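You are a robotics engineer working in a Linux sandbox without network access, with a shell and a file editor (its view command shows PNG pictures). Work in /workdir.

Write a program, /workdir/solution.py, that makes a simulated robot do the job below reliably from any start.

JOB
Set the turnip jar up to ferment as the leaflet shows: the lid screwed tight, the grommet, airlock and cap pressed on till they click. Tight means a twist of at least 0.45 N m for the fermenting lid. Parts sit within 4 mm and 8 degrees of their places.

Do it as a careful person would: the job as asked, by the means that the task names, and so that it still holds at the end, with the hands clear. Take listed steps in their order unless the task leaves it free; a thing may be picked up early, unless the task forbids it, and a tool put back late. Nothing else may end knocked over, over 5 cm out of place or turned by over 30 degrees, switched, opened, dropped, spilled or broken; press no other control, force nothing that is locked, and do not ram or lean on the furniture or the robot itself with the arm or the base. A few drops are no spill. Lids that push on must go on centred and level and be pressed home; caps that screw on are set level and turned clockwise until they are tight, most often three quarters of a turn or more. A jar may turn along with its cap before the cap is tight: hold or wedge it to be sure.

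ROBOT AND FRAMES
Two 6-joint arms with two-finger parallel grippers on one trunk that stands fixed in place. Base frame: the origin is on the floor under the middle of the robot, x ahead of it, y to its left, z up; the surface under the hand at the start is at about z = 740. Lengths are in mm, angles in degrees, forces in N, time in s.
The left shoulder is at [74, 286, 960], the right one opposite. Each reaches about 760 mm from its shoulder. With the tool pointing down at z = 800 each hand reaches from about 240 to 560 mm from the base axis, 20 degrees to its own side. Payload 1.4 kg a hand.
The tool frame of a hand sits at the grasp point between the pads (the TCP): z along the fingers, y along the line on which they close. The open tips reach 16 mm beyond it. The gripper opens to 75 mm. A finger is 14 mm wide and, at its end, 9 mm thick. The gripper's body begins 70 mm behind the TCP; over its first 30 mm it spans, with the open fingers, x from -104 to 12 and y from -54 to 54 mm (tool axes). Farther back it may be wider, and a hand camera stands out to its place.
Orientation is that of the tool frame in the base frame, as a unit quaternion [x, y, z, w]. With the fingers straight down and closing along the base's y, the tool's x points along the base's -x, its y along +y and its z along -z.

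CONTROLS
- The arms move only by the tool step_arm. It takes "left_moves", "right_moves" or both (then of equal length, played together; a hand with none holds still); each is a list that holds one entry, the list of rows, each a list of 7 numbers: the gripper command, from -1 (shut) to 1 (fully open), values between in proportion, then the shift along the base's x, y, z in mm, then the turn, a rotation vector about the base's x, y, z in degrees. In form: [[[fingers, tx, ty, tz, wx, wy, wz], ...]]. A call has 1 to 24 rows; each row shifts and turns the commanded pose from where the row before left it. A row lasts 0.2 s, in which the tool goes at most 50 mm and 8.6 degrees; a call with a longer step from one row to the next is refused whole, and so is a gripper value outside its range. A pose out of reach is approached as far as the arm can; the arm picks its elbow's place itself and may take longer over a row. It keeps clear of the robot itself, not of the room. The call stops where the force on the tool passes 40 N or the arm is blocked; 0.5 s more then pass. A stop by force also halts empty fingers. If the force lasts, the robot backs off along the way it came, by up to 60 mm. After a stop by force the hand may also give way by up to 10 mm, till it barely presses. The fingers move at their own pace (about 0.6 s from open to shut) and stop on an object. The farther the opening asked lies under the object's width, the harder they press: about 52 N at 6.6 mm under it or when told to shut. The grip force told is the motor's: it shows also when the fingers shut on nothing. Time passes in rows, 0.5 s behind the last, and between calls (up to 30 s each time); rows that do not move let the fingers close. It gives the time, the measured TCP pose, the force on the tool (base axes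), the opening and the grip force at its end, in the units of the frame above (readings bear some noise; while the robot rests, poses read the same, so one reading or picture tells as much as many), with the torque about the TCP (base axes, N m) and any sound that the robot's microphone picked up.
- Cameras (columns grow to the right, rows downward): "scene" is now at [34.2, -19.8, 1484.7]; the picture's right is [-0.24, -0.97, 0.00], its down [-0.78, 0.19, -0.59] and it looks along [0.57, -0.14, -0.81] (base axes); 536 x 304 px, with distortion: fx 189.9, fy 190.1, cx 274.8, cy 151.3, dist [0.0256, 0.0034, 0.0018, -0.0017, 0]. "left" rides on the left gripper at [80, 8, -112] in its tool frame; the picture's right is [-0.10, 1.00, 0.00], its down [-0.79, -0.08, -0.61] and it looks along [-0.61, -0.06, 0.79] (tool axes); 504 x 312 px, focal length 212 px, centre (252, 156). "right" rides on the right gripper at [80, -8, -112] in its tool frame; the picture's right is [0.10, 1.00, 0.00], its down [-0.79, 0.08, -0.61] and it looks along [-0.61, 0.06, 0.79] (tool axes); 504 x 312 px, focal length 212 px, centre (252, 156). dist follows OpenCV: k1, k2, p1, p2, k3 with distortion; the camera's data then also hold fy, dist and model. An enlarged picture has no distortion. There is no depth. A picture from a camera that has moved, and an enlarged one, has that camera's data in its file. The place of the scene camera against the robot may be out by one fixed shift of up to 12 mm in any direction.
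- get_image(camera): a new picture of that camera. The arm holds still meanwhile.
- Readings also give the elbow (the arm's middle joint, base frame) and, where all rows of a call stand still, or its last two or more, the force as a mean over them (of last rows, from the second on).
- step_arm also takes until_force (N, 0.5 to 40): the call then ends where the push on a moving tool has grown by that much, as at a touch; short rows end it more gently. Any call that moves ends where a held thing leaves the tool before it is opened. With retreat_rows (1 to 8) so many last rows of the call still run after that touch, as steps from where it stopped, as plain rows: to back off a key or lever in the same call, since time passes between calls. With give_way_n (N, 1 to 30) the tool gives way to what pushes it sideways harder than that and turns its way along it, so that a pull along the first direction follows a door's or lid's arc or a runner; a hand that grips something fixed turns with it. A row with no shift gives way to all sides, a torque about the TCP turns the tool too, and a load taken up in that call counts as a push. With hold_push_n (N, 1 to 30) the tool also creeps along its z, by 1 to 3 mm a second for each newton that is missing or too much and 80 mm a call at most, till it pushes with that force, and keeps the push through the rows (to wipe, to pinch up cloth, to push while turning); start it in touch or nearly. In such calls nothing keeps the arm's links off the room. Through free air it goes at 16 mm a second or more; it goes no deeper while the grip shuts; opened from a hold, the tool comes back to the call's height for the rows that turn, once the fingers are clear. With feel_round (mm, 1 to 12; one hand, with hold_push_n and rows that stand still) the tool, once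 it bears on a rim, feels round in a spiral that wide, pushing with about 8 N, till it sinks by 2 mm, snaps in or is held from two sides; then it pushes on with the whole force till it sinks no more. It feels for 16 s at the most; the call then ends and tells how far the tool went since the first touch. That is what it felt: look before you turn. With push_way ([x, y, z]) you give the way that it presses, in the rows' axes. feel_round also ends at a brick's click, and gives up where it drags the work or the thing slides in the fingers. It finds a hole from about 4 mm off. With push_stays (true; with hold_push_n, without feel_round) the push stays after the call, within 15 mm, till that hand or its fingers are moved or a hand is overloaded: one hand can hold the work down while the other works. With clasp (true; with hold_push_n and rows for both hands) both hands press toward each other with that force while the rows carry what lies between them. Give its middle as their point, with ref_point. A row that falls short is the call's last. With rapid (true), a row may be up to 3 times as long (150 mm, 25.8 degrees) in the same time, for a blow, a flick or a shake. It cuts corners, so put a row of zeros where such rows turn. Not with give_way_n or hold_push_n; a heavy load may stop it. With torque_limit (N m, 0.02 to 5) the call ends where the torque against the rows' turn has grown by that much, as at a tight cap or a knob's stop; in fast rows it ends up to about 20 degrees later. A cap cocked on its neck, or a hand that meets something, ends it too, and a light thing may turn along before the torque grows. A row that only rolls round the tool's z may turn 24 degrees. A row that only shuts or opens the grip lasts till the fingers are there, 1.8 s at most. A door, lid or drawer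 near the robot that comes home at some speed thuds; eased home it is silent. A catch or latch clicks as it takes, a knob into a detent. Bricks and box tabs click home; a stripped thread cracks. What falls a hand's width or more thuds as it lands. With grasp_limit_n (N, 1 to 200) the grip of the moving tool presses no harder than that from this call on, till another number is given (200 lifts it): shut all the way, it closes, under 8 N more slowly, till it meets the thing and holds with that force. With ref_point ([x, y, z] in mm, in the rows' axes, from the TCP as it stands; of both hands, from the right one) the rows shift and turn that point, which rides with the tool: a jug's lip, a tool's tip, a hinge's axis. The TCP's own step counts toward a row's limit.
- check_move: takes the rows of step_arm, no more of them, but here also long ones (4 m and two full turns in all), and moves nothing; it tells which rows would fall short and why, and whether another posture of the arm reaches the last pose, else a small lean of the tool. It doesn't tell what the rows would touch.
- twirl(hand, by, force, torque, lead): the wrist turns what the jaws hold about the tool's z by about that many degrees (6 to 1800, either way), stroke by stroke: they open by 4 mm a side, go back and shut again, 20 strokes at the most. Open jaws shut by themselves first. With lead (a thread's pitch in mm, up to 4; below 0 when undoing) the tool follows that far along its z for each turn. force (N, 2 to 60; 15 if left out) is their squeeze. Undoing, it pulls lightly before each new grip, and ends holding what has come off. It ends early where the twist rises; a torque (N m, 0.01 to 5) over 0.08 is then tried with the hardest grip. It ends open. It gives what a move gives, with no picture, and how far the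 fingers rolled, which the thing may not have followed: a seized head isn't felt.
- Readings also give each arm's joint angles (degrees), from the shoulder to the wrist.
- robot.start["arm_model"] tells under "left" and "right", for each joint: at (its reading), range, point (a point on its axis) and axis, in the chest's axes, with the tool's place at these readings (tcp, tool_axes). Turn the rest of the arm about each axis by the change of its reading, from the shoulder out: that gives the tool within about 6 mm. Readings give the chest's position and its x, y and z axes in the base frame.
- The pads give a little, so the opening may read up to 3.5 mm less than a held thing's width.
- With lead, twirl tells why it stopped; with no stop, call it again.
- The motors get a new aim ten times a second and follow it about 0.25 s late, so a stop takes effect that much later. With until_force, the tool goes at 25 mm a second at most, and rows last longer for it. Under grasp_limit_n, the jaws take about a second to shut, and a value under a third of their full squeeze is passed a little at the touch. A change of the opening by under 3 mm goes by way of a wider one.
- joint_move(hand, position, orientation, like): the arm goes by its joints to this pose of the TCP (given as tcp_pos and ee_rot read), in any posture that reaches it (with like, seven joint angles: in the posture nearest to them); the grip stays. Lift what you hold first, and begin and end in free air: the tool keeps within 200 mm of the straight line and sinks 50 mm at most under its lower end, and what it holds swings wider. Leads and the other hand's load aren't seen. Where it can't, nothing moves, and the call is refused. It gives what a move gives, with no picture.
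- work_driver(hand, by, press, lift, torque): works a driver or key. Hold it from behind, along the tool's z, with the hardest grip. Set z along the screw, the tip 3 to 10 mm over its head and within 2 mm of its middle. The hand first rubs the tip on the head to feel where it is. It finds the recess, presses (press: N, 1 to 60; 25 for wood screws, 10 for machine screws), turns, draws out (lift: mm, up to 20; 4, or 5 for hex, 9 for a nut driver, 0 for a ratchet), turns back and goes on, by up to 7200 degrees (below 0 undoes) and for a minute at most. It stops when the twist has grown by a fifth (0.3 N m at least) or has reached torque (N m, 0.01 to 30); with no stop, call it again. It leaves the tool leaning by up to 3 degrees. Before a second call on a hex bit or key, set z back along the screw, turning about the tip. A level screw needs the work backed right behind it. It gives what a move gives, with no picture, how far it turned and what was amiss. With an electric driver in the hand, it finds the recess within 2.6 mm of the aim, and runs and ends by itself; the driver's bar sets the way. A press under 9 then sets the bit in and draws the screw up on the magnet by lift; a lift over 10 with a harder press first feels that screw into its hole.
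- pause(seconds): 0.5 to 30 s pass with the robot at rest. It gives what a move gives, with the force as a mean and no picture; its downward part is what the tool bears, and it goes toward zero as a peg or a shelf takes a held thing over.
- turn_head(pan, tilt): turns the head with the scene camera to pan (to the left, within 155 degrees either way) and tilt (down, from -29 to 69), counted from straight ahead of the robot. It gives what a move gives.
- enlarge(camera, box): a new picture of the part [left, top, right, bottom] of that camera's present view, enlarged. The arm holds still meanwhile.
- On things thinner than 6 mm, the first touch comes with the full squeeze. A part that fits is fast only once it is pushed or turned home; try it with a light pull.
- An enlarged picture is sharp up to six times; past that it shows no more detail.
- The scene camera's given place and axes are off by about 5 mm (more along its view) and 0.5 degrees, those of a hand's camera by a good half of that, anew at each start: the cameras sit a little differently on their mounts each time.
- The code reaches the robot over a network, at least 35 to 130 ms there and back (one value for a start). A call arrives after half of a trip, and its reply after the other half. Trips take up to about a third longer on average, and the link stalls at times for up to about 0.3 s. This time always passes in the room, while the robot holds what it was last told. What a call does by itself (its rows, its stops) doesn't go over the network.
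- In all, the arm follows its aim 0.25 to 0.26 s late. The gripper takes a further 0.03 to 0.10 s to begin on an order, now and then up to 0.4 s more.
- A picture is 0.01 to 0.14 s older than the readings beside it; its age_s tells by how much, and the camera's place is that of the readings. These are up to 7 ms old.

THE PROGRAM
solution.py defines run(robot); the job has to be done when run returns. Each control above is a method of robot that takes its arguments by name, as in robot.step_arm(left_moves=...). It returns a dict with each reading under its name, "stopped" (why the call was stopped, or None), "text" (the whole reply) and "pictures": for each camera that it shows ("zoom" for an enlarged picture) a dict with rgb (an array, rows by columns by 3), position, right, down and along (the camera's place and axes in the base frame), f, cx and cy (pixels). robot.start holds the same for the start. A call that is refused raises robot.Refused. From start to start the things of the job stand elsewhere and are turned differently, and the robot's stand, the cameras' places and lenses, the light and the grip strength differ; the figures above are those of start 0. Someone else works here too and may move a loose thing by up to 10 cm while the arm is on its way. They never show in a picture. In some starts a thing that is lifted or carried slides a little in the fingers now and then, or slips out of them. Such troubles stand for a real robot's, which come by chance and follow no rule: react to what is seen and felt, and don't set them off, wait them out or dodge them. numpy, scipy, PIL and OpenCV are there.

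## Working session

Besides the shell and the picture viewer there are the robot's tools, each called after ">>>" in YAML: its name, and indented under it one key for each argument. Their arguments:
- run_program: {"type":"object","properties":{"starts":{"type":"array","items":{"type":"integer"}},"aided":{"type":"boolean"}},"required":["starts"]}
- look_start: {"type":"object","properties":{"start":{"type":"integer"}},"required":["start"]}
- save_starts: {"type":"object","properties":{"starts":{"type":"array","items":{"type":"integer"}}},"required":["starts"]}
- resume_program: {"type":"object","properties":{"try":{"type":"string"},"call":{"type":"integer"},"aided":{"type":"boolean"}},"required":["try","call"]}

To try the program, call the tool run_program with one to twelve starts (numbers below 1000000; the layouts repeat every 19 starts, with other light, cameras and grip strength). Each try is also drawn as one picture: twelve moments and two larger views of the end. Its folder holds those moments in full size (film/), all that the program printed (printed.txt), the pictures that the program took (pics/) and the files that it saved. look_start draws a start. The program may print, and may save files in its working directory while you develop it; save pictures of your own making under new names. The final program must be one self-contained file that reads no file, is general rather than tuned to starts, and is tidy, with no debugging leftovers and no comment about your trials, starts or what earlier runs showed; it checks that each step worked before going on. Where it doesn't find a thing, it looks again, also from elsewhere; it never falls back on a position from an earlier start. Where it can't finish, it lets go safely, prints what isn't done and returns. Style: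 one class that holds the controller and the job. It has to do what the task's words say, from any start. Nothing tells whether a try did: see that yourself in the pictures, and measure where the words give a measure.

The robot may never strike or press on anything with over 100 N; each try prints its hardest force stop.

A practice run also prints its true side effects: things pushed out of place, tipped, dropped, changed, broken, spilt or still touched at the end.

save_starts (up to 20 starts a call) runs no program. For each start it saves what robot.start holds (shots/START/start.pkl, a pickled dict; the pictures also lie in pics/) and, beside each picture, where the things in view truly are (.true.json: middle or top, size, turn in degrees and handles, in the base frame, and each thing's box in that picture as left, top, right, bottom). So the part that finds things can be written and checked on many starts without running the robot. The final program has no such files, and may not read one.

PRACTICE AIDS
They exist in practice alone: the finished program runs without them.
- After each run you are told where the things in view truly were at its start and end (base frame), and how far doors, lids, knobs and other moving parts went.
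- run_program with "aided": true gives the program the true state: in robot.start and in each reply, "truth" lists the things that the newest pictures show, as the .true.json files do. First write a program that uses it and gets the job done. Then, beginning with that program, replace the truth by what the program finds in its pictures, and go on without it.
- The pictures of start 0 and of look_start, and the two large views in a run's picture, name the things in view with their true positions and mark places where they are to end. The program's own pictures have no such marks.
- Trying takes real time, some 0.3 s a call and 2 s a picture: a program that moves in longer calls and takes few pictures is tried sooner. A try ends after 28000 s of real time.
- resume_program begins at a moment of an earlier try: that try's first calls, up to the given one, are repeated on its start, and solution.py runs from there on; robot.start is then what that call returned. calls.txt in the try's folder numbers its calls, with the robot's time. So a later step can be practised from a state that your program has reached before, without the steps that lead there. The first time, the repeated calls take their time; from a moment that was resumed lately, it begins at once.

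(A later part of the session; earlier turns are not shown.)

```bash
cd /workdir; ls; wc -l src/*; cat build.sh; ls runs | tail -20
```

```text
build.sh
calib_prof.py
dat.py
devlib.py
ev.py
kin.py
mont.py
pics
pt.py
runs
rv.py
shots
solution.py
src
start0
sv.py
tmp
tr.py
vdev.py
vt.py
    72 src/10_geom.py
   122 src/20_shapes.py
   282 src/30_vision.py
   225 src/32_survey.py
   262 src/40_arm.py
   671 src/50_job.py
   491 src/52_job.py
   110 src/95_dev.py
    31 src/base_dev.py
    44 src/kin_dev.py
  2310 total
#!/bin/bash
# build.sh | build.sh final | build.sh resume runs/X/state_N.pkl [experiment.py]
cd /workdir; cat src/[0-8]*.py > solution.py
if [ "$1" != final ]; then
  cat src/95_dev.py >> solution.py
  if [ "$1" = resume ]; then
    python - "$2" >> solution.py <<'P'
import sys, zlib, base64, re
print('RESUME =', (int(re.findall(r'state_(\d+)', sys.argv[1])[0]), base64.b64encode(zlib.compress(open(sys.argv[1], 'rb').read())).decode()))
P
    [ -n "$3" ] && cat "$3" >> solution.py
  elif [ -n "$1" ]; then cat "$1" >> solution.py
  fi
fi
python -c "import ast;ast.parse(open('solution.py').read())"; wc -l solution.py
011_start6
012_start6
013_start6
014_start6
015_start6
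016_start6
017_start6
018_start6
019_start6
020_start6
021_start6
022_start6
023_start2
023_start4
023_start6
023_start9
024_start11
024_start13
024_start6
024_start7
```

```bash
cd /workdir; cat src/52_job.py
```

```text
    # ------------------------------------------------------------ fetching a part

    def locate(self, name):
        """The loose part of this kind that is easiest to take."""
        if all(thing.name != name for thing in self.things):
            self.seek([name])
        found = [thing for thing in self.things if thing.name == name]
        if not found:
            raise RuntimeError(f'the {name} is not to be seen')
        if len(found) > 1:
            return min(found, key=lambda thing: self.grips(name, thing, thing).cost.min() - 100 * on_jar(thing))
        return found[0]

    def fetch(self, name):
        """Pick up a part of this kind. Returns the hand that holds it."""
        thing, near = self.locate(name), None
        for _ in range(6):
            if not thing.sure:
                hand = self.vantage(thing.at, lambda sight: 15 * abs(abs(sight @ thing.axis) - 0.8))
                thing, near = self.inspect(hand, thing), None
                continue
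            plan = self.plan(thing, near)
            hand, rise = plan.hand, rise_over(name, thing, plan.hold)
            at = tool_at(thing, plan.hold, plan.axes)
            if hand == near and norm(self.tool(hand).at - at) < rise + 75:
                self.pick(thing, plan)
                return hand
            self.park(OTHER[hand])
            self.open(hand, 75)
            ways = np.array([(rise + up) * UP - back * plan.axes[:, 2] for back, up in ((45, 5), (25, 20), (0, 8))])
            postures = inverse(hand, at + ways, plan.axes, self.cameras[hand].error)
            postures = postures[np.isfinite(strain(postures))]
            self.travel(hand, postures[np.argmax(np.minimum(self.room(hand, postures), 12))])
            thing, near = self.inspect(hand, thing), hand
        raise RuntimeError(f'no settled view of the {name}')

    def pick(self, thing, plan):
        name, hand, hold, axes = thing.name, plan.hand, plan.hold, plan.axes
        rise, before = rise_over(name, thing, hold), thing.axis
        self.tried.append(Data(hand=hand, at=thing.at, axes=axes))
        self.open(hand, hold.width + 18)
        self.travel(hand, self.solve(hand, tool_at(thing, hold, axes) + (rise + 6) * UP, axes))
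        self.ease(hand, tool_at(thing, hold, axes) + rise * UP, axes, 1.6)
        if self.inspect(hand, thing, anew=False) is not thing:
            raise RuntimeError(f'the {name} has moved')
        axes = turn(swing(before, thing.axis)) @ axes
        self.grasp(hand, thing, hold, axes)
        self.forget(thing)
        self.tried.pop()
        self.shift(hand, (45 + on_jar(thing) * PARTS[name].meet / 2) * UP, 0.4)
        self.check_load(hand)

    def grasp(self, hand, thing, hold, axes, fixed=False):
        """Lower the fingers around a thing and shut them, which centres it. A fixed one is not to be lifted."""
        at = tool_at(thing, hold, axes)
        if not fixed:
            self.ease(hand, at + 5 * UP, axes)
        self.ease(hand, at, axes, 2.0, free=False)
        if self.height_over(hand, at) > 5.5:
            raise RuntimeError(f'the fingers do not get down to the {thing.name}')
        here = self.tool(hand)
        self.shut(hand, hold.width)
        x, _, z = (thing.at - here.at) @ here.axes
        self.arms[hand].load = Data(name=thing.name, at=np.array([x, -hold.aside, z]), axis=thing.axis @ here.axes,
                                    hold=hold, fixed=fixed, tries=0)

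    def take_hold(self, hand, part, hold, heading, tilt):
        """Grip a part that is in its place on the jar. Returns the tool's axes."""
        at, axes = grip_on(pose(part.at), hold, heading, tilt)
        rise = rise_over(part.name, part, hold) - 4
        self.open(hand, hold.width + 20)
        self.travel(hand, self.solve(hand, at + (rise + 14) * UP, axes))
        self.ease(hand, at + rise * UP, axes, 2.0)
        self.check_seat(hand, part)
        self.grasp(hand, Data(name=part.name, at=part.at, axis=UP), hold, axes, fixed=True)
        return axes

    def easiest_grip(self, part):
        """The hand, heading and tilt with which a part in its place is best gripped."""
        grips = self.grips(part.name, pose(part.at), part, fitting=True)
        h, k = np.unravel_index(grips.cost[:, 0].argmin(), grips.cost[:, 0].shape)
        self.park(OTHER[list(SIDES)[h]])
        return list(SIDES)[h], grips.heading[h, 0, k], TILTS[k]

    def holding(self, hand, goal, axes):
        """Place and axes, near these, of the tool that brings the part in its fingers to a pose."""
        load = self.arms[hand].load
        axes = turn(swing(axes @ load.axis, goal.axis)) @ axes
        return goal.at - axes @ load.at, axes

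    def put_down(self, hand, goal, axes):
        load = self.arms[hand].load
        at, axes = self.holding(hand, goal, axes)
        self.travel(hand, self.solve(hand, at + 30 * UP, axes))
        self.check_load(hand)
        at, axes = self.holding(hand, goal, axes)
        self.ease(hand, at + 8 * UP, axes)
        self.ease(hand, at - 1.5 * UP, axes, 2.0, free=False)
        thing = self.new_thing(load.name, self.load_pose(hand))
        thing.sure = True
        self.open(hand, load.hold.width + 16)
        self.things.append(thing)
        self.shift(hand, (rise_over(load.name, thing, load.hold) + 20) * UP, 0.3)

    # ------------------------------------------------------------ fitting a part

    def seat(self, name):
        """The pose that a part has in its place."""
        if name == 'weight':
            follower = self.fitted[0]
            return pose(follower.at + (14 * len(self.fitted) - 27) * follower.axis, follower.axis)
        under = self.under(name)
        return stacked([under.name, name], under)[1][1]

    def under(self, name):
        """What a part is lined up with."""
        place = {'weight': 0, 'grommet': 4, 'cup': 4, 'bell': 6, 'cap': 6}.get(name)
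        return self.jar if place is None else self.fitted[place]

    def sight_jar(self, hand):
        """Find the jar anew, by the plainest thing that is fixed to it."""
        mark = self.fitted[min(len(self.fitted) - 1, 4)] if len(self.fitted) > 3 else self.jar
        others = self.others(mark)
        for reach in (25.0, 120.0):
            view = self.look(hand, around(mark.name, mark, reach))
            if mark is self.jar:
                seen = find_jar(view, mark, reach, others=others)
            else:
                seen = fit(mark.name, search(mark.name, mark, view, reach)[0], view, others, 7.0, 2.0, (20, 20, 3))
            if seen.score > 0.58 and seen.seen > 0.25:
                self.move_jar(seen.at - mark.at)
                return
        raise RuntimeError('the jar is not where it was seen')

    def refit(self, view, thing, others=()):
        """Bring the place of the jar, or of a part on it, up to date. Tells whether the picture agrees with it."""
        loose = thing.name in ('follower', 'cup', 'cap')
        seen, others = thing, [*self.others(thing), *others]
        for slack in (6.0, 2.0):
            seen = fit(thing.name, seen, view, others, slack, 2.0 if loose else 0.7, (4.0, 4.0, 1.0))
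        if seen.seen < 0.15 or seen.score < 0.45:
            return seen.seen < 0.15
        if loose:
            thing.at, thing.axis = seen.at, seen.axis
        else:
            self.move_jar(seen.at - thing.at)
        return True

    def check_seat(self, hand, under):
        """Look closely at the jar, or at a part on it."""
        if not self.refit(self.look(hand, around(under.name, under, 8.0)), under):
            raise RuntimeError(f'the {under.name} is not where it was seen')

    def bring_over(self, hand, axes, meet):
        """Hold the part just over its seat, lined up by the camera. Returns the tool's pose with the part home."""
        name = self.arms[hand].load.name
        at, axes = self.holding(hand, self.seat(name), axes)
        back = unit((axes[:, 0] - axes[:, 2]) * [1, 1, 0])
        ways = [(meet + 35) * UP + 35 * back + side * axes[:, 1] for side in (-85, 85, -50, 50)]
        postures = inverse(hand, at + ways, axes, self.cameras[hand].error)
        self.travel(hand, postures[np.argmin(strain(postures) + [0, 0, 3, 3])])
        self.sight_jar(hand)
        at, axes = self.holding(hand, self.seat(name), axes)
        self.travel(hand, self.solve(hand, at + (meet + 20) * UP, axes))
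        for _ in range(3):
            self.ease(hand, at + (meet + 9) * UP, axes, 2.0)
            self.check_load(hand)
            self.check_seat(hand, self.under(name))
            at, axes = self.holding(hand, self.seat(name), axes)
            if norm((self.tool(hand).at - at)[:2]) < 4 and self.height_over(hand, at) > meet + 1:
                return at, axes
        raise RuntimeError(f'the {name} does not line up')

    def pushing(self, hand, postures, forces):
        """What to tell the arm, so that the part in its fingers pushes down with these forces in these postures."""
        error, point = self.cameras[hand].error, self.arms[hand].load.at
        return np.array([q + lean_on(hand, q, error, point, -force * UP) for q, force in zip(postures, forces)])

    def lean(self, hand, at, axes, before, force, radius=0.0, rows=4):
        """Change the tool's downward push at this pose, and feel round in a spiral."""
        rising = int(abs(force - before) / 3) + 1
        forces = np.append(np.linspace(before, force, rising + 1)[1:], np.full(rows, force))
        shares = np.append(np.zeros(rising), np.arange(1, rows + 1) / rows)
        spiral = [radius * min(2 * share, 1, 8 * (1 - share)) * level(900 * share) for share in shares]
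        path = self.pushing(hand, self.solve(hand, at + np.array(spiral), axes), forces)
        self.play(hand, self.tremble(hand, path, 2, 1.1), bearing=True)

    def height_over(self, hand, at):
        return float(self.tool(hand).at[2] - at[2])

    def enter(self, hand, at, axes, meet):
        """Feel the part into the mouth of its seat. Tells whether it has sunk in."""
        self.ease(hand, at + (meet + 4) * UP, axes, 2.0, within=1.5)
        self.play(hand, self.tremble(hand, self.line(hand, at + max(meet - 9, 0) * UP, axes, 1.5), 3))
        for radius in (2.5, 4.5):
            height = self.height_over(hand, at)
            if height < meet - 5:
                break
            self.lean(hand, at + (height - 1) * UP, axes, 1.5, 3.0, radius, 18)
        return self.height_over(hand, at) < meet - 5

    def press_home(self, hand, at, axes, clicks):
        """Press the part down ever harder, till so many joints have clicked. A tremor would undo them again."""
        posture, snaps = self.solve(hand, at, axes), self.snaps
        for force in FORCES:
            path = self.pushing(hand, [posture] * 4, [force] * 4)
            self.play(hand, path + np.outer([0.5, -0.5, -0.5, 0], SHAKE * self.friction(hand, posture)), bearing=True)
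            if self.clicks >= clicks:
                break
        self.relax(hand)
        return self.snaps > snaps

    def insert(self, hand, axes):
        """Put the part that a hand holds in its place, let go of it, and see that it sits there."""
        load = self.arms[hand].load
        name, part, snaps = load.name, PARTS[load.name], self.snaps
        lower = 14 * (len(self.fitted) - 1) if name == 'weight' else 0
        meet, stop = part.meet - lower, part.stop - lower
        load.tries += 1
        self.tried.append(Data(hand=hand, at=self.seat(name).at + part.stop * UP, axes=axes))
        at, axes = self.bring_over(hand, axes, meet)
        if name == 'bell':
            stop = max(stop, self.fitted[6].at[2] + SHAPES['cup'].height / 2 + TIP + 5 - (at + axes @ PAD)[2])
            self.ease(hand, at + (meet + 4) * UP, axes, 2.0, within=1.5)
        elif not self.enter(hand, at, axes, meet) and name != 'gasket':
            raise RuntimeError(f'the {name} does not go in')
        load.fixed = True
        if name == 'weight':
            at[:2] += (self.jar.at - self.seat(name).at)[:2]
        if part.clicks:
            if self.height_over(hand, at) > 7:
                self.play(hand, self.tremble(hand, self.line(hand, at + 5 * UP, axes, 1.5), 3, 1.1))
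            self.press_home(hand, at, axes, part.clicks)
        elif part.press:
            self.play(hand, self.tremble(hand, self.line(hand, at + stop * UP, axes, 2.5), 5))
            self.lean(hand, at + stop * UP, axes, 0.0, part.press)
            self.relax(hand)
        else:
            self.ease(hand, at + stop * UP, axes, 2.5, within=1.2)
        self.open(hand, load.hold.width + (3.5 if name == 'weight' else 14))
        if name == 'weight':
            self.open(hand, load.hold.width - 18)
        self.shift(hand, (meet - stop + 35) * UP, 0.3)
        self.confirm(hand, name, meet, self.snaps > snaps)

    def confirm(self, hand, name, meet, clicked):
        """Count a part as fitted, unless it is seen to stand too high or askew, or has not clicked."""
        part, under, seat = PARTS[name], self.under(name), self.seat(name)
        view = self.look(hand, np.vstack([around(name, seat, 12.0), around(name, pose(seat.at + meet * UP), 4.0)]))
        self.refit(view, under, [(name, seat)])
        seat = self.seat(name)
        seat.at = seat.at + (name == 'lid') * part.stop * UP
        seen, high = (fit(name, pose(seat.at + up * UP), view, self.others(), 7.0, 6.0, (5.0, 5.0, 8.0))
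                      for up in (0, 0.75 * meet))
        seen = high if high.score > max(seen.score + 0.1, 0.65) else seen
        amiss = seen.score > 0.65 and (seen.at[2] - seat.at[2] > part.play or angle(seen.axis, UP) > 1.5 * part.play)
        if not clicked if part.clicks else amiss:
            self.things.append(self.new_thing(name, seen))
            raise RuntimeError(f'the {name} has not gone home')
        self.fitted.append(Data(name=name, at=seen.at if name == 'follower' and seen.score > 0.5 else seat.at, axis=UP))
        self.tried = []

    def centre_follower(self):
        """The follower slides about in the jar: take it by its stem and bring it to the middle."""
        follower = self.fitted[0]
        for _ in range(3):
            hand = self.vantage(follower.at + 20 * UP, lambda sight: 10 * (1 + sight[:, 2]), (190.0, 230.0))
            self.sight_jar(hand)
            view = self.look(hand, around('follower', follower, 16.0))
            if not (self.refit(view, self.jar) and self.refit(view, follower)):
                raise RuntimeError('the follower is not to be seen in the jar')
            if norm((follower.at - self.jar.at)[:2]) < 2.2:
                break
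            hand, heading, tilt = self.easiest_grip(follower)
            axes = self.take_hold(hand, follower, Data(level=21.0, aside=0.0, roll=0.0, width=12.0), heading, tilt)
            follower.at[:2] = self.jar.at[:2]
            self.ease(hand, *self.holding(hand, pose(follower.at), axes), 1.0, within=0.8)
            self.open(hand, 30)
            self.shift(hand, 45 * UP, 0.3)
        self.centred = True

    def press_again(self):
        """Press on the cap once more, for a joint under it that has sprung open."""
        cap = self.fitted[8]
        hand, heading, tilt = self.easiest_grip(cap)
        axes = self.take_hold(hand, cap, holds('cap')[0], heading, tilt)
        clicked = self.press_home(hand, *self.holding(hand, pose(cap.at), axes), PARTS['cap'].clicks)
        self.open(hand, PARTS['cap'].width + 14)
        self.shift(hand, 40 * UP, 0.3)
        if not clicked:
            raise RuntimeError('nothing has clicked')

    # ------------------------------------------------------------ screwing the lid on

    def stroke_range(self, hand):
        """The cost of a hand's turning the lid, its tilt, and the heading from which and how far it can turn it."""
        lid = self.fitted[4]
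        costs = self.grips('lid', pose(lid.at), lid, fitting=True).all[list(SIDES).index(hand), 0]
        usable = np.isfinite(costs) & (costs < costs.min() + 1.5) & (TILTS[:, None] > 10)
        k = np.argmax(usable.sum(1) - np.minimum(costs.min(1), 99))
        first = last = costs[k].argmin()
        while usable[k, (first + 1) % len(HEADINGS)] and first - last < 10:
            first += 1
        while usable[k, last - 1] and first - last < 11:
            last -= 1
        return Data(cost=costs[k].min() + 60 / (first - last) if first > last else np.inf, tilt=TILTS[k],
                    first=10.0 * first - 180, span=10.0 * (first - last))

    def stroke(self, hand, way, degrees, force, step, enough):
        """Grip the lid's knob and turn it clockwise, pushing down, till the twist is enough.

        Returns how far it has turned, and the twist after each step.
        """
        if not np.isfinite(way.cost):
            raise RuntimeError(f'the {hand} hand cannot turn the lid')
        lid = self.fitted[4]
        self.take_hold(hand, lid, holds('lid')[0], way.first, way.tilt)
        here = self.tool(hand)
        swung = lambda by: (lid.at + about(2, -by) @ (here.at - lid.at), about(2, -by) @ here.axes)
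        self.lean(hand, *swung(0), 0.0, force, rows=1)
        turned, twists = 0.0, [0.0]
        while turned < degrees and twists[-1] < enough(twists):
            angles = np.linspace(turned, min(turned + step(twists[-1]), degrees), int(step(twists[-1]) / 5) + 2)[1:]
            postures = [self.solve(hand, *swung(by)) for by in angles]
            self.play(hand, self.pushing(hand, postures, [force] * len(angles)), bearing=True)
            turned = angles[-1]
            twists.append(self.now[hand + '_moment'][2])
        turned = -turn_of(self.tool(hand).axes @ here.axes.T)[2]
        lid.at[2] = max(lid.at[2] - PITCH * turned / 360, self.seat('lid').at[2])
        self.lean(hand, *swung(turned), force, 0.0, rows=1)
        self.open(hand, 72)
        self.shift(hand, 35 * UP, 0.5)
        return turned, twists[1:]

    def run_down(self):
        """Turn the lid down its thread till it is snug. The push on the lid keeps the jar from turning so far."""
        ways = {hand: self.stroke_range(hand) for hand in SIDES}
        hand = min(SIDES, key=lambda hand: ways[hand].cost + self.arms[hand].parked)
        self.park(OTHER[hand])
        running = []
        snug = lambda twists: SNUG + (np.median(running + twists[1:-1]) if len(running + twists) > 2 else SNUG)
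        while self.to_run_down > 0:
            degrees = min(ways[hand].span, self.to_run_down + 10)
            turned, twists = self.stroke(hand, ways[hand], degrees, 20.0, lambda twist: 25.0, snug)
            self.to_run_down = 0 if twists[-1] >= snug([0.0] + twists) else self.to_run_down - max(turned, 10)
            running += twists

    def handle_grip(self, heading, aslant, tilt):
        axes = tool(heading + 180 + aslant, tilt)
        return self.jar.at + 86 * level(heading) - axes @ (PAD - [0, 0, 6]), axes

    def plan_hold(self):
        """Which hand is to hold the jar's handle, how, and how far the jar must be turned for it first."""
        options = []
        slants, tilts = (each.ravel() for each in np.meshgrid(np.arange(-40, 41, 10.0), np.arange(40, 71, 10.0)))
        loose = np.vstack([[0, 0, 0], *(ring_points(thing.name, thing) for thing in self.things)])
        for by in range(0, 360, 10):
            heading = self.handle - by
            if by and distance_to([handle_block(self.jar, heading - 15)], loose).min() < 5:
                break
            for hand, side in SIDES.items():
                error, (at, axes) = self.cameras[hand].error, self.handle_grip(heading, slants, tilts)
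                postures, backed = (inverse(hand, at - back * axes[..., 2], axes, error) for back in (0, 45))
                cost = (strain(postures) + strain(backed)) / 2 + (slants / 30) ** 2 + (by > 0) * (2 + by / 60)
                cost[abs(wrap(side * (heading + slants) - 110)) > 50] = np.inf
                for k in np.flatnonzero(np.isfinite(cost)):
                    room = clearances(forward(hand, np.array([postures[k], backed[k]]), error), hand_balls(44),
                                      self.obstacles(hand, 'handle')).min()
                    if room > 6:
                        options.append(Data(cost=cost[k] + 3 * ramp(room, 18, 4) ** 2, hand=hand, by=by,
                                            aslant=slants[k], tilt=tilts[k]))
        if not options:
            raise RuntimeError('no hand can hold the jar')
        return min(options, key=lambda option: option.cost)

    def hold_handle(self, hold):
        hand = hold.hand
        self.open(hand, 44)
        at, axes = self.handle_grip(self.handle, hold.aslant, hold.tilt)
        self.travel(hand, self.solve(hand, at - 45 * axes[:, 2], axes))
        self.ease(hand, at, axes, free=False)
        self.shut(hand, 13.0)

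    def tighten(self):
        """Twist the lid tight while the other hand holds the jar by its handle."""
        hold = self.plan_hold()
        hand = OTHER[hold.hand]
        if hold.by:
            way = self.stroke_range(hand)
            self.handle -= self.stroke(hand, way, min(hold.by + 5, way.span), 3.0, lambda twist: 50.0,
                                       lambda twists: TIGHT)[0]
            return
        self.hold_handle(hold)
        way = self.stroke_range(hand)
        for _ in range(4):
            twists = self.stroke(hand, way, min(way.span, 60), 16.0, lambda twist: 8.0 if twist < 0.3 else 4.0,
                                 lambda twists: TIGHT)[1]
            self.tight = twists[-1] >= TIGHT
            if self.tight:
                break
        self.open(hold.hand, 44)
        self.shift(hold.hand, -50 * self.tool(hold.hand).axes[:, 2], 0.4)

    # ------------------------------------------------------------ the job

    def prepare(self):
        """Map the table and get to know both arms."""
        self.call('turn_head', pan=0, tilt=60)
        for hand in SIDES:
            self.park(hand)
        self.snap('scene')
        self.survey()
        for hand in SIDES:
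            if hand not in self.calibrated:
                self.calibrate(hand)
                self.park(hand)
        self.survey()
        self.seek(PARTS)

    def step(self, after_trouble):
        """Do the next thing that is to be done."""
        done = len(self.fitted)
        if len(self.calibrated) < 2:
            return self.prepare()
        if after_trouble or (done == 5 and self.to_run_down <= 0 and not self.tight):
            self.survey()
        if done == 3 and not self.centred:
            return self.centre_follower()
        if done == 5 and not self.tight:
            return self.run_down() if self.to_run_down > 0 else self.tighten()
        if done == len(ORDER):
            return self.press_again()
        if not after_trouble:
            self.glance()
        hand = next((hand for hand in SIDES if self.arms[hand].load), None) or self.fetch(ORDER[done])
        plan = self.plan_onward(hand)
        if plan.stopover:
            return self.put_down(hand, plan.stopover, plan.axes_there)
        return self.insert(hand, plan.axes_there)

    def draw_back(self):
        """After a trouble: stop pushing, let go of all but a part that is being carried, and lift the hands."""
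        for hand, arm in self.arms.items():
            if not arm.parked:
                self.relax(hand)
                if not arm.load or arm.load.fixed or self.gap(hand) < arm.load.hold.width - 6:
                    self.open(hand, max(arm.gap, self.gap(hand) + (3.5 if 52 < self.gap(hand) < 56 else 14)))
                self.shift(hand, 50 * UP, 0.3)

    def give_up(self):
        """Put down what is held, and take the hands away."""
        self.draw_back()
        for hand, arm in self.arms.items():
            if arm.load:
                name, axes = arm.load.name, self.tool(hand).axes
                spot = min(self.free_spots(name, None), key=lambda spot: norm(spot - self.tool(hand).at))
                axes = tool(heading_of(spot - [60, 300 * SIDES[hand], 0]), 20)
                goal = pose(spot, axes @ arm.load.axis)
                goal.at[2] += spot[2] - ring_points(name, goal)[:, 2].min()
                self.put_down(hand, goal, axes)
            self.park(hand)

    def attempt(self, action, *arguments):
        """Tells whether an action went through."""
        try:
            action(*arguments)
        except (RuntimeError, ValueError, IndexError, cv2.error, self.robot.Refused) as trouble:
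            print('Trouble:', trouble)
            return False
        return True

    def undone(self):
        return (ORDER[len(self.fitted):] + ['tightening the lid'] * (not self.tight)
                + ['pressing the airlock home'] * (self.clicks < PARTS['cap'].clicks))

    def work(self):
        troubles, went_well = 0, True
        for _ in range(80):
            done = len(self.fitted)
            if not self.undone() or troubles == 8:
                break
            went_well = self.attempt(self.step, not went_well)
            troubles = 0 if len(self.fitted) > done else troubles + (not went_well)
            if not went_well:
                self.attempt(self.draw_back)
        self.attempt(self.give_up)
        print('Not done: ' + ', '.join(self.undone()) if self.undone() else 'The jar is set up.')


def run(robot):
    Fermenter(robot).work()
```

```bash
cd /workdir; sed -n 1,340p src/50_job.py
```

```text
# ---------------------------------------------------------------- the controller and the job

class Fermenter:
    """Sets the turnip jar up to ferment. A step that goes wrong raises RuntimeError and is tried again."""

    def __init__(self, robot):
        self.robot, self.now = robot, dict(robot.start)
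        self.arms = {hand: Data(aim=self.joints(hand), gap=75.0, friction=FRICTION, load=None, parked=True)
                     for hand in SIDES}
        self.cameras = {name: Data(error=NO_ERROR, shift=np.zeros(3), colour=None, lens=None,
                                   home=self.joints(name) if name in SIDES else None) for name in (*SIDES, 'scene')}
        self.sightings, self.things, self.fitted, self.boards, self.missed = [], [], [], [], []
        self.jar = self.handle = self.leaflet = self.edge = self.rack = None
        self.calibrated, self.centred, self.tight = [], False, False
        self.to_run_down, self.snaps, self.clicks, self.tried = THREAD, 0, 0, []

    # ------------------------------------------------------------ readings and motion

    def call(self, control, **arguments):
        reply = getattr(self.robot, control)(**arguments)
        self.now.update(reply)
        heard = str(reply.get('heard') or '')
        self.snaps += heard.count('snap') + heard.count('click')
        self.clicks += heard.count('snap') + heard.count('click') - heard.count('pop')
        return reply

    def reading(self, hand):
        return np.array(self.now[hand + '_tcp_pos']), Rotation.from_quat(self.now[hand + '_ee_rot']).as_matrix()

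    def joints(self, hand):
        """The joint angles, reckoned from the tool's reading, which is finer than their own."""
        read = np.array(self.now[hand + '_joint angles'])[[0, 1, 3, 4, 5, 6]]
        reckoned = inverse(hand, *self.reading(hand))
        return reckoned if abs(reckoned - read).max() < 1 else read

    def tool(self, hand):
        """Where the tool truly is."""
        return forward(hand, self.joints(hand), self.cameras[hand].error)

    def gap(self, hand):
        return self.now[hand + '_finger_gap']

    def solve(self, hand, at, axes):
        joints = inverse(hand, at, axes, self.cameras[hand].error)
        if not ((joints > JOINT_LOW + 1) & (joints < JOINT_HIGH - 1)).all():
            raise RuntimeError(f'the {hand} arm does not reach there')
        return joints

    def play(self, hand, path, gaps=None, bearing=False):
        """Tell an arm these joint angles, one to a row. It may be stopped only if it is meant to bear on something."""
        arm, rows = self.arms[hand], []
        places = forward(hand, np.vstack([arm.aim, path]))
        shifts = np.diff(places.at, axis=0)
        turns = turn_of(places.axes[1:] @ np.swapaxes(places.axes[:-1], 1, 2))
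        for shift, turned, gap in zip(shifts, turns, [arm.gap] * len(path) if gaps is None else gaps):
            count = int(max(norm(shift) / 49, norm(turned) / 8.4)) + 1
            rows += [[float(x) for x in (gap / 37.5 - 1, *shift / count, *turned / count)]] * count
            arm.gap = gap
        for first in range(0, len(rows), 24):
            stopped = self.call('step_arm', **{hand + '_moves': [rows[first:first + 24]]})['stopped']
            if stopped:
                arm.aim = self.joints(hand)
                if bearing and 'blocked' in stopped:
                    return
                raise RuntimeError(f'the {hand} arm stopped: {stopped}')
        arm.aim = np.array(path[-1])

    def sweep(self, hand, corners, pace=1.0):
        """Move through these postures, starting and ending softly."""
        corners = np.vstack([self.arms[hand].aim, corners])
        steps = np.diff(corners, axis=0)
        ways = np.linalg.norm(np.diff(forward(hand, corners).at, axis=0), axis=1)
        rows = np.maximum.reduce([ways / 28, abs(steps).max(1) / 5, abs(steps[:, 1:4].sum(1)) / 5]) / pace + 1e-3
        marks = np.append(0, np.cumsum(rows))
        count = int(np.ceil(marks[-1])) + 2
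        speeds = np.minimum(np.minimum(np.arange(count), np.arange(count)[::-1]) + 1, 3)
        times = np.cumsum(speeds) / speeds.sum() * marks[-1]
        self.play(hand, np.array([np.interp(times, marks, joint) for joint in corners.T]).T)

    def friction(self, hand, joints):
        """Half the band (degrees) in which each joint sticks; it is wider the farther the arm reaches."""
        reach = np.hypot(*(forward(hand, joints).at[:2] - [60, 300 * SIDES[hand]]))
        return self.arms[hand].friction * (1 + np.array([0, 0.0016, 0.0006, 0.0006, 0, 0]) * (reach - 480))

    def tremble(self, hand, path, fading=8, strength=1.3):
        """A path with a tremor on it that keeps the joints from sticking, and that fades out at its end."""
        path = np.vstack([path, np.repeat(path[-1:], fading + 1, axis=0)])
        sizes = np.concatenate([np.full(len(path) - fading - 1, strength), np.linspace(strength, 0.7, fading), [0]])
        wave = np.where((np.arange(len(path)) + 1) // 2 % 2, -1.0, 1.0) * sizes
        return path + np.outer(wave, SHAKE * self.friction(hand, path[-1]))

    def line(self, hand, at, axes, step):
        """Postures along the straight line from the tool's aim to a pose."""
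        here = forward(hand, self.arms[hand].aim, self.cameras[hand].error)
        turned = turn_of(axes @ here.axes.T)
        count = int(max(norm(at - here.at), 3 * norm(turned)) / step) + 1
        shares = np.arange(1, count + 1) / count
        return self.solve(hand, here.at + np.outer(shares, at - here.at),
                          np.array([turn(share * turned) @ here.axes for share in shares]))

    def ease(self, hand, at, axes, step=3.5, within=np.inf, free=True):
        """Bring the tool to a pose exactly. In free air the aim is then tied to where the arm came to rest."""
        for _ in range(3):
            self.play(hand, self.tremble(hand, self.line(hand, at, axes, step)))
            if free:
                self.arms[hand].aim = self.joints(hand)
            if norm((self.tool(hand).at - at) * [1, 1, 0.5]) < within:
                break

    def relax(self, hand):
        """Stop pushing, without pulling: aim the arm at where it is."""
        self.play(hand, np.linspace(self.arms[hand].aim, self.joints(hand), 4)[1:], bearing=True)

    def shift(self, hand, by, pace=1.0):
        """Move the tool straight, by as much of this shift as the arm can."""
        here = forward(hand, self.arms[hand].aim, self.cameras[hand].error)
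        path = inverse(hand, here.at + np.outer(np.arange(1, 9) / 8, by), here.axes, self.cameras[hand].error)
        reached = ((path > JOINT_LOW + 1) & (path < JOINT_HIGH - 1)).all(1) & (path[:, 2] > 18)
        if reached[0]:
            self.sweep(hand, path[np.cumprod(reached) > 0], pace)

    def open(self, hand, gap):
        arm = self.arms[hand]
        if abs(arm.gap - min(gap, 75)) > 0.5:
            self.play(hand, [arm.aim] * 3, [min(gap, 75)] * 3)
        arm.load = None

    def shut(self, hand, width):
        """Close the fingers gently on something of this width, then with their whole force."""
        arm = self.arms[hand]
        gaps = [*np.arange(arm.gap - 6, max(width - 4, 1), -6), 0, 0, 0]
        self.play(hand, [arm.aim] * len(gaps), gaps)
        if not width - 5 < self.gap(hand) < width + 3:
            raise RuntimeError(f"the fingers shut to {self.gap(hand)} mm, not on {width:.0f}")

    # ------------------------------------------------------------ keeping clear

    def ground(self, points):
        """Height of the table, a board or the gasket's rack under these points."""
        height = np.full(np.shape(points)[:-1], TABLE)
        for board in self.boards:
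            height[(abs((points - board.at) @ board.axes)[..., :2] < [130, 120]).all(-1)] = TABLE + BOARD
        if self.rack is not None:
            height[np.linalg.norm((points - self.rack)[..., :2], axis=-1) < 47] = TABLE + 2 * BOARD
        return height

    def furniture(self):
        """All that stands still: the robot's stand, the table, the boards and the leaflet."""
        found = [block((0, 0, 565), (165, 700, 300)), block((500, -760, 900), (700, 130, 600))]
        found.append(block(((self.edge or 200) + 500, 0, TABLE - 50), (500, 900, 50)))
        found += [block(board.at, (130, 120, BOARD), board.axes) for board in self.boards]
        if self.boards:
            grey = self.boards[1]
            found += [block(grey.at + grey.axes @ [*spot, BOARD], size) for spot, *size in PEGS]
        if self.rack is not None:
            found.append(block([*self.rack[:2], TABLE + BOARD], (47, BOARD)))
        if self.leaflet is not None:
            sheet = self.leaflet.axes @ about(1, LEAFLET_LEAN)
            found.append(block(self.leaflet.at + sheet @ [25, 0, 150], (30, 215, 160), sheet))
        return found

    def obstacles(self, hand, *but):
        """What an arm must keep clear of, but for these things."""
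        found = self.furniture() + [block((100, -440 * SIDES[hand], 1200), (240, 195, 340))]
        if not self.arms[OTHER[hand]].parked:
            found += arm_blocks(self.tool(OTHER[hand]))
        for thing in self.things + self.fitted[3:] + [self.jar]:
            if thing is not None and all(thing is not other for other in but):
                found += blocks_of(thing.name, thing)
        if self.handle is not None and all(other != 'handle' for other in but if isinstance(other, str)):
            found.append(handle_block(self.jar, self.handle))
        return found

    def room(self, hand, postures):
        """For each posture, the least room around the arm and what it holds."""
        arm = self.arms[hand]
        balls = hand_balls(max(arm.gap, self.gap(hand)))
        if arm.load:
            rings = ring_points(arm.load.name, arm.load)[::2]
            balls = np.vstack([balls, np.column_stack([rings, np.ones(len(rings))])])
        return clearances(forward(hand, postures, self.cameras[hand].error), balls, self.obstacles(hand)).min(1)

    def travel(self, hand, goal):
        """Go to a posture by the shortest way that keeps well clear of everything."""
        error, start, loaded = self.cameras[hand].error, self.arms[hand].aim, self.arms[hand].load is not None
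        ends = forward(hand, np.array([start, goal]), error)
        if abs(goal - start).max() < 0.5:
            return

        def detours(k):
            inward = -unit((ends.at[k] - [60, 300 * SIDES[hand], 0]) * [1, 1, 0])
            ways = [up * UP + back * inward for up in (40, 90, 150, 220) for back in (0, 60, 130)]
            postures = inverse(hand, ends.at[k] + ways, ends.axes[k], error)
            return [[]] + [[posture] for posture in postures[np.isfinite(strain(postures))]]

        def shortfall(route):
            postures = np.vstack([np.linspace(a, b, int(abs(b - a).max() / 1.5) + 2) for a, b in zip(route, route[1:])])
            room, at = self.room(hand, postures), forward(hand, postures, error).at
            near_ends = [room[k] - 1 + 0.2 * np.linalg.norm(at - at[k], axis=1) for k in (0, -1)]
            return (np.minimum(np.minimum(*near_ends), 24) - room).max()

        def length(route):
            beyond_table = np.maximum(self.edge + 60 - forward(hand, route).at[1:-1, 0], 0).sum() if loaded else 0
            return np.linalg.norm(np.diff(route, axis=0) * [1, 1, 0.7, 0.5, 0.4, 0.3], axis=1).sum() + beyond_table

        high = [[], *([inverse(hand, [60, 300 * SIDES[hand], 1080] + 330 * level(heading), tool(heading, 35))]
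                      for heading in SIDES[hand] * np.array([-45, -15, 15]))]
        routes = [np.array([start, *a, *b, *c, goal]) for a, b, c in itertools.product(detours(0), high, detours(1))]
        routes.sort(key=length)
        tried = []
        for route in routes[:30] + routes[30::4]:
            tried.append((shortfall(route), route))
            if tried[-1][0] <= 0:
                break
        lack, route = min(tried, key=lambda pair: pair[0])
        if lack > 10:
            raise RuntimeError(f'no clear way for the {hand} arm')
        self.arms[hand].parked = False
        self.sweep(hand, route[1:], 0.8 if loaded else 1.1)

    def park(self, hand):
        side = SIDES[hand]
        self.travel(hand, inverse(hand, np.array([290, 375 * side, 1100]), tool(12 * side, 35)))
        self.arms[hand].parked = True

    # ------------------------------------------------------------ looking

    def base_of(self, name):
        camera = self.cameras[name]
        return camera_base(name, camera, self.joints(name) if name in SIDES else None, camera.error)

    def snap(self, name, points=None):
        """A picture, enlarged around these points if any, with its camera given in the frame that it rides on."""
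        camera = self.cameras[name]
        if points is None:
            picture = dict(self.call('get_image', camera=name)['pictures'][name])
        else:
            base, size = self.base_of(name), camera.lens.size
            pixels = project(camera.lens, (points - base.at) @ base.axes).clip(0, size)
            half = size * np.clip((np.ptp(pixels, axis=0) / size).max(), 1 / 6, 1) / 2
            middle = np.clip((pixels.min(0) + pixels.max(0)) / 2, half, size - half)
            box = [float(x) for x in (*(middle - half), *(middle + half))]
            picture = dict(self.call('enlarge', camera=name, box=box)['pictures']['zoom'])
        if camera.home is None:
            camera.home = np.array(picture['position'], float)
        at, axes = self.reading(name) if name in SIDES else (camera.home, np.eye(3))
        picture['position'] = (picture['position'] - at) @ axes + camera.shift
        for key in ('right', 'down', 'along'):
            picture[key] = picture[key] @ axes
        if points is None:
            camera.colour = table_colour_in(picture['rgb']) if camera.colour is None else camera.colour
            camera.lens = lens_of(picture)
        return picture

    def look(self, name, points=None):
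        """A view of the room, with the fingers masked."""
        view, base = make_view(self.snap(name, points), self.cameras[name].colour), self.base_of(name)
        if name in SIDES:
            hide_hand(view, self.gap(name))
        view.eye, view.axes = base.at + base.axes @ view.eye, view.axes @ base.axes.T
        return view

    def shows(self, name, points):
        """The share of these points that lie in a camera's field, clear of its fingers."""
        lens, base = self.cameras[name].lens, self.base_of(name)
        lens = Data(**vars(lens), hidden=np.zeros(lens.size[::-1], np.float32))
        hide_hand(lens, self.gap(name))
        return in_sight(lens, project(lens, (points - base.at) @ base.axes)).mean()

    def others(self, but=None):
        """Names and poses of what may hide a thing."""
        found = [(thing.name, thing) for thing in self.things + self.fitted if thing is not but]
        if self.jar is not None and but is not self.jar:
            found.append(stacked(['jar', 'turnips'], self.jar)[1])
        for hand, arm in self.arms.items():
            if arm.load and arm.load is not but:
                found.append((arm.load.name, self.load_pose(hand)))
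        return found

    def new_thing(self, name, seen):
        """A thing at rest, with the height that its middle should have and the doubt about that."""
        tilt, height = min(rest_poses(name), key=lambda rest: abs(rest[0] - angle(seen.axis, UP)))
        rim = ring_points(name, seen, 5.0)
        under = self.ground(rim[rim[:, 2] < rim[:, 2].min() + 0.3 * height + 2])
        flat = np.ptp(under) < 1 and abs(tilt - angle(seen.axis, UP)) < 9
        thing = Data(name=name, at=seen.at, axis=seen.axis, height=under.mean() + height, doubt=0.7 if flat else 5.0,
                     upright=flat and tilt == 0, sure=name != 'bell')
        if name == 'jar':
            thing.height, thing.doubt, thing.upright = TABLE + height, 0.7, True
        elif on_jar(seen):
            thing.height, thing.doubt, thing.upright = seen.at[2], 20.0, False
        return thing

    def note(self, name, view, seen, thing):
        """Keep a sighting, to tell the camera's error from."""
        base, far = self.base_of(name), norm(seen.at - view.eye)
        across = 0.5 + 0.0015 * far if name in SIDES else 1.5
        along = far * (0.006 + 0.2 / SHAPES[thing.name].radius * far / 200 if name in SIDES else 0.2)
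        lean = np.hypot(np.sqrt(np.trace(seen.spread[3:, 3:])), np.radians(0.6))
        self.sightings.append(Data(
            camera=name, joints=self.joints(name) if name in SIDES else np.zeros(6), thing=thing,
            at=(seen.at - base.at) @ base.axes, axis=seen.axis @ base.axes,
            weights=frame(seen.at - view.eye).T / np.array([[across], [across], [along]]),
            upright=(name in SIDES and thing.upright) / lean))

    def overview(self, areas):
        """The table from above, with the arms out of the way, from pictures of these areas (x, y and half sizes)."""
        for hand in SIDES:
            self.park(hand)
        base, pictures = self.base_of('scene'), []
        for x, y, deep, wide in areas:
            corners = np.array([(x + a, y + b, TABLE) for a in (-deep, deep) for b in (-wide, wide)])
            picture = self.snap('scene', corners)
            picture['position'] = base.at + picture['position']
            pictures.append(dict(picture, **{key: base.axes @ picture[key] for key in ('right', 'down', 'along')}))
        return top_view(pictures, self.cameras['scene'].colour)

    def survey(self):
        """Look over the table with the scene camera, and bring the map of it up to date."""
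        top = self.overview([(x, y, 150, 200) for x in (560, 310) for y in (0, 370, -370)]
                            + [(790, y, 130, 330) for y in (290, -290)])
        self.leaflet, self.edge = find_leaflet(top), table_edge(top)
        self.boards = [find_board(top, white) for white in (True, False)]
        self.rack = self.boards[0].at + self.boards[0].axes @ [55, -55, 0]
        self.survey_jar(top, allowed_ground(top, self.leaflet, self.edge))
        allowed = self.open_ground(top)
        for name in PARTS:
            self.survey_parts(name, top, allowed)

    def glance(self):
        """Survey the table anew if anything on it has been moved."""
        top = self.overview([(480, y, 230, 290) for y in (270, -270)])
        if not all(self.in_place(thing, top) for thing in self.things + [self.jar]):
            self.survey()

    def in_place(self, thing, top):
        """Tells whether the view from above shows a thing where it was, or could not show it there for the jar."""
        if thing is self.jar:
```

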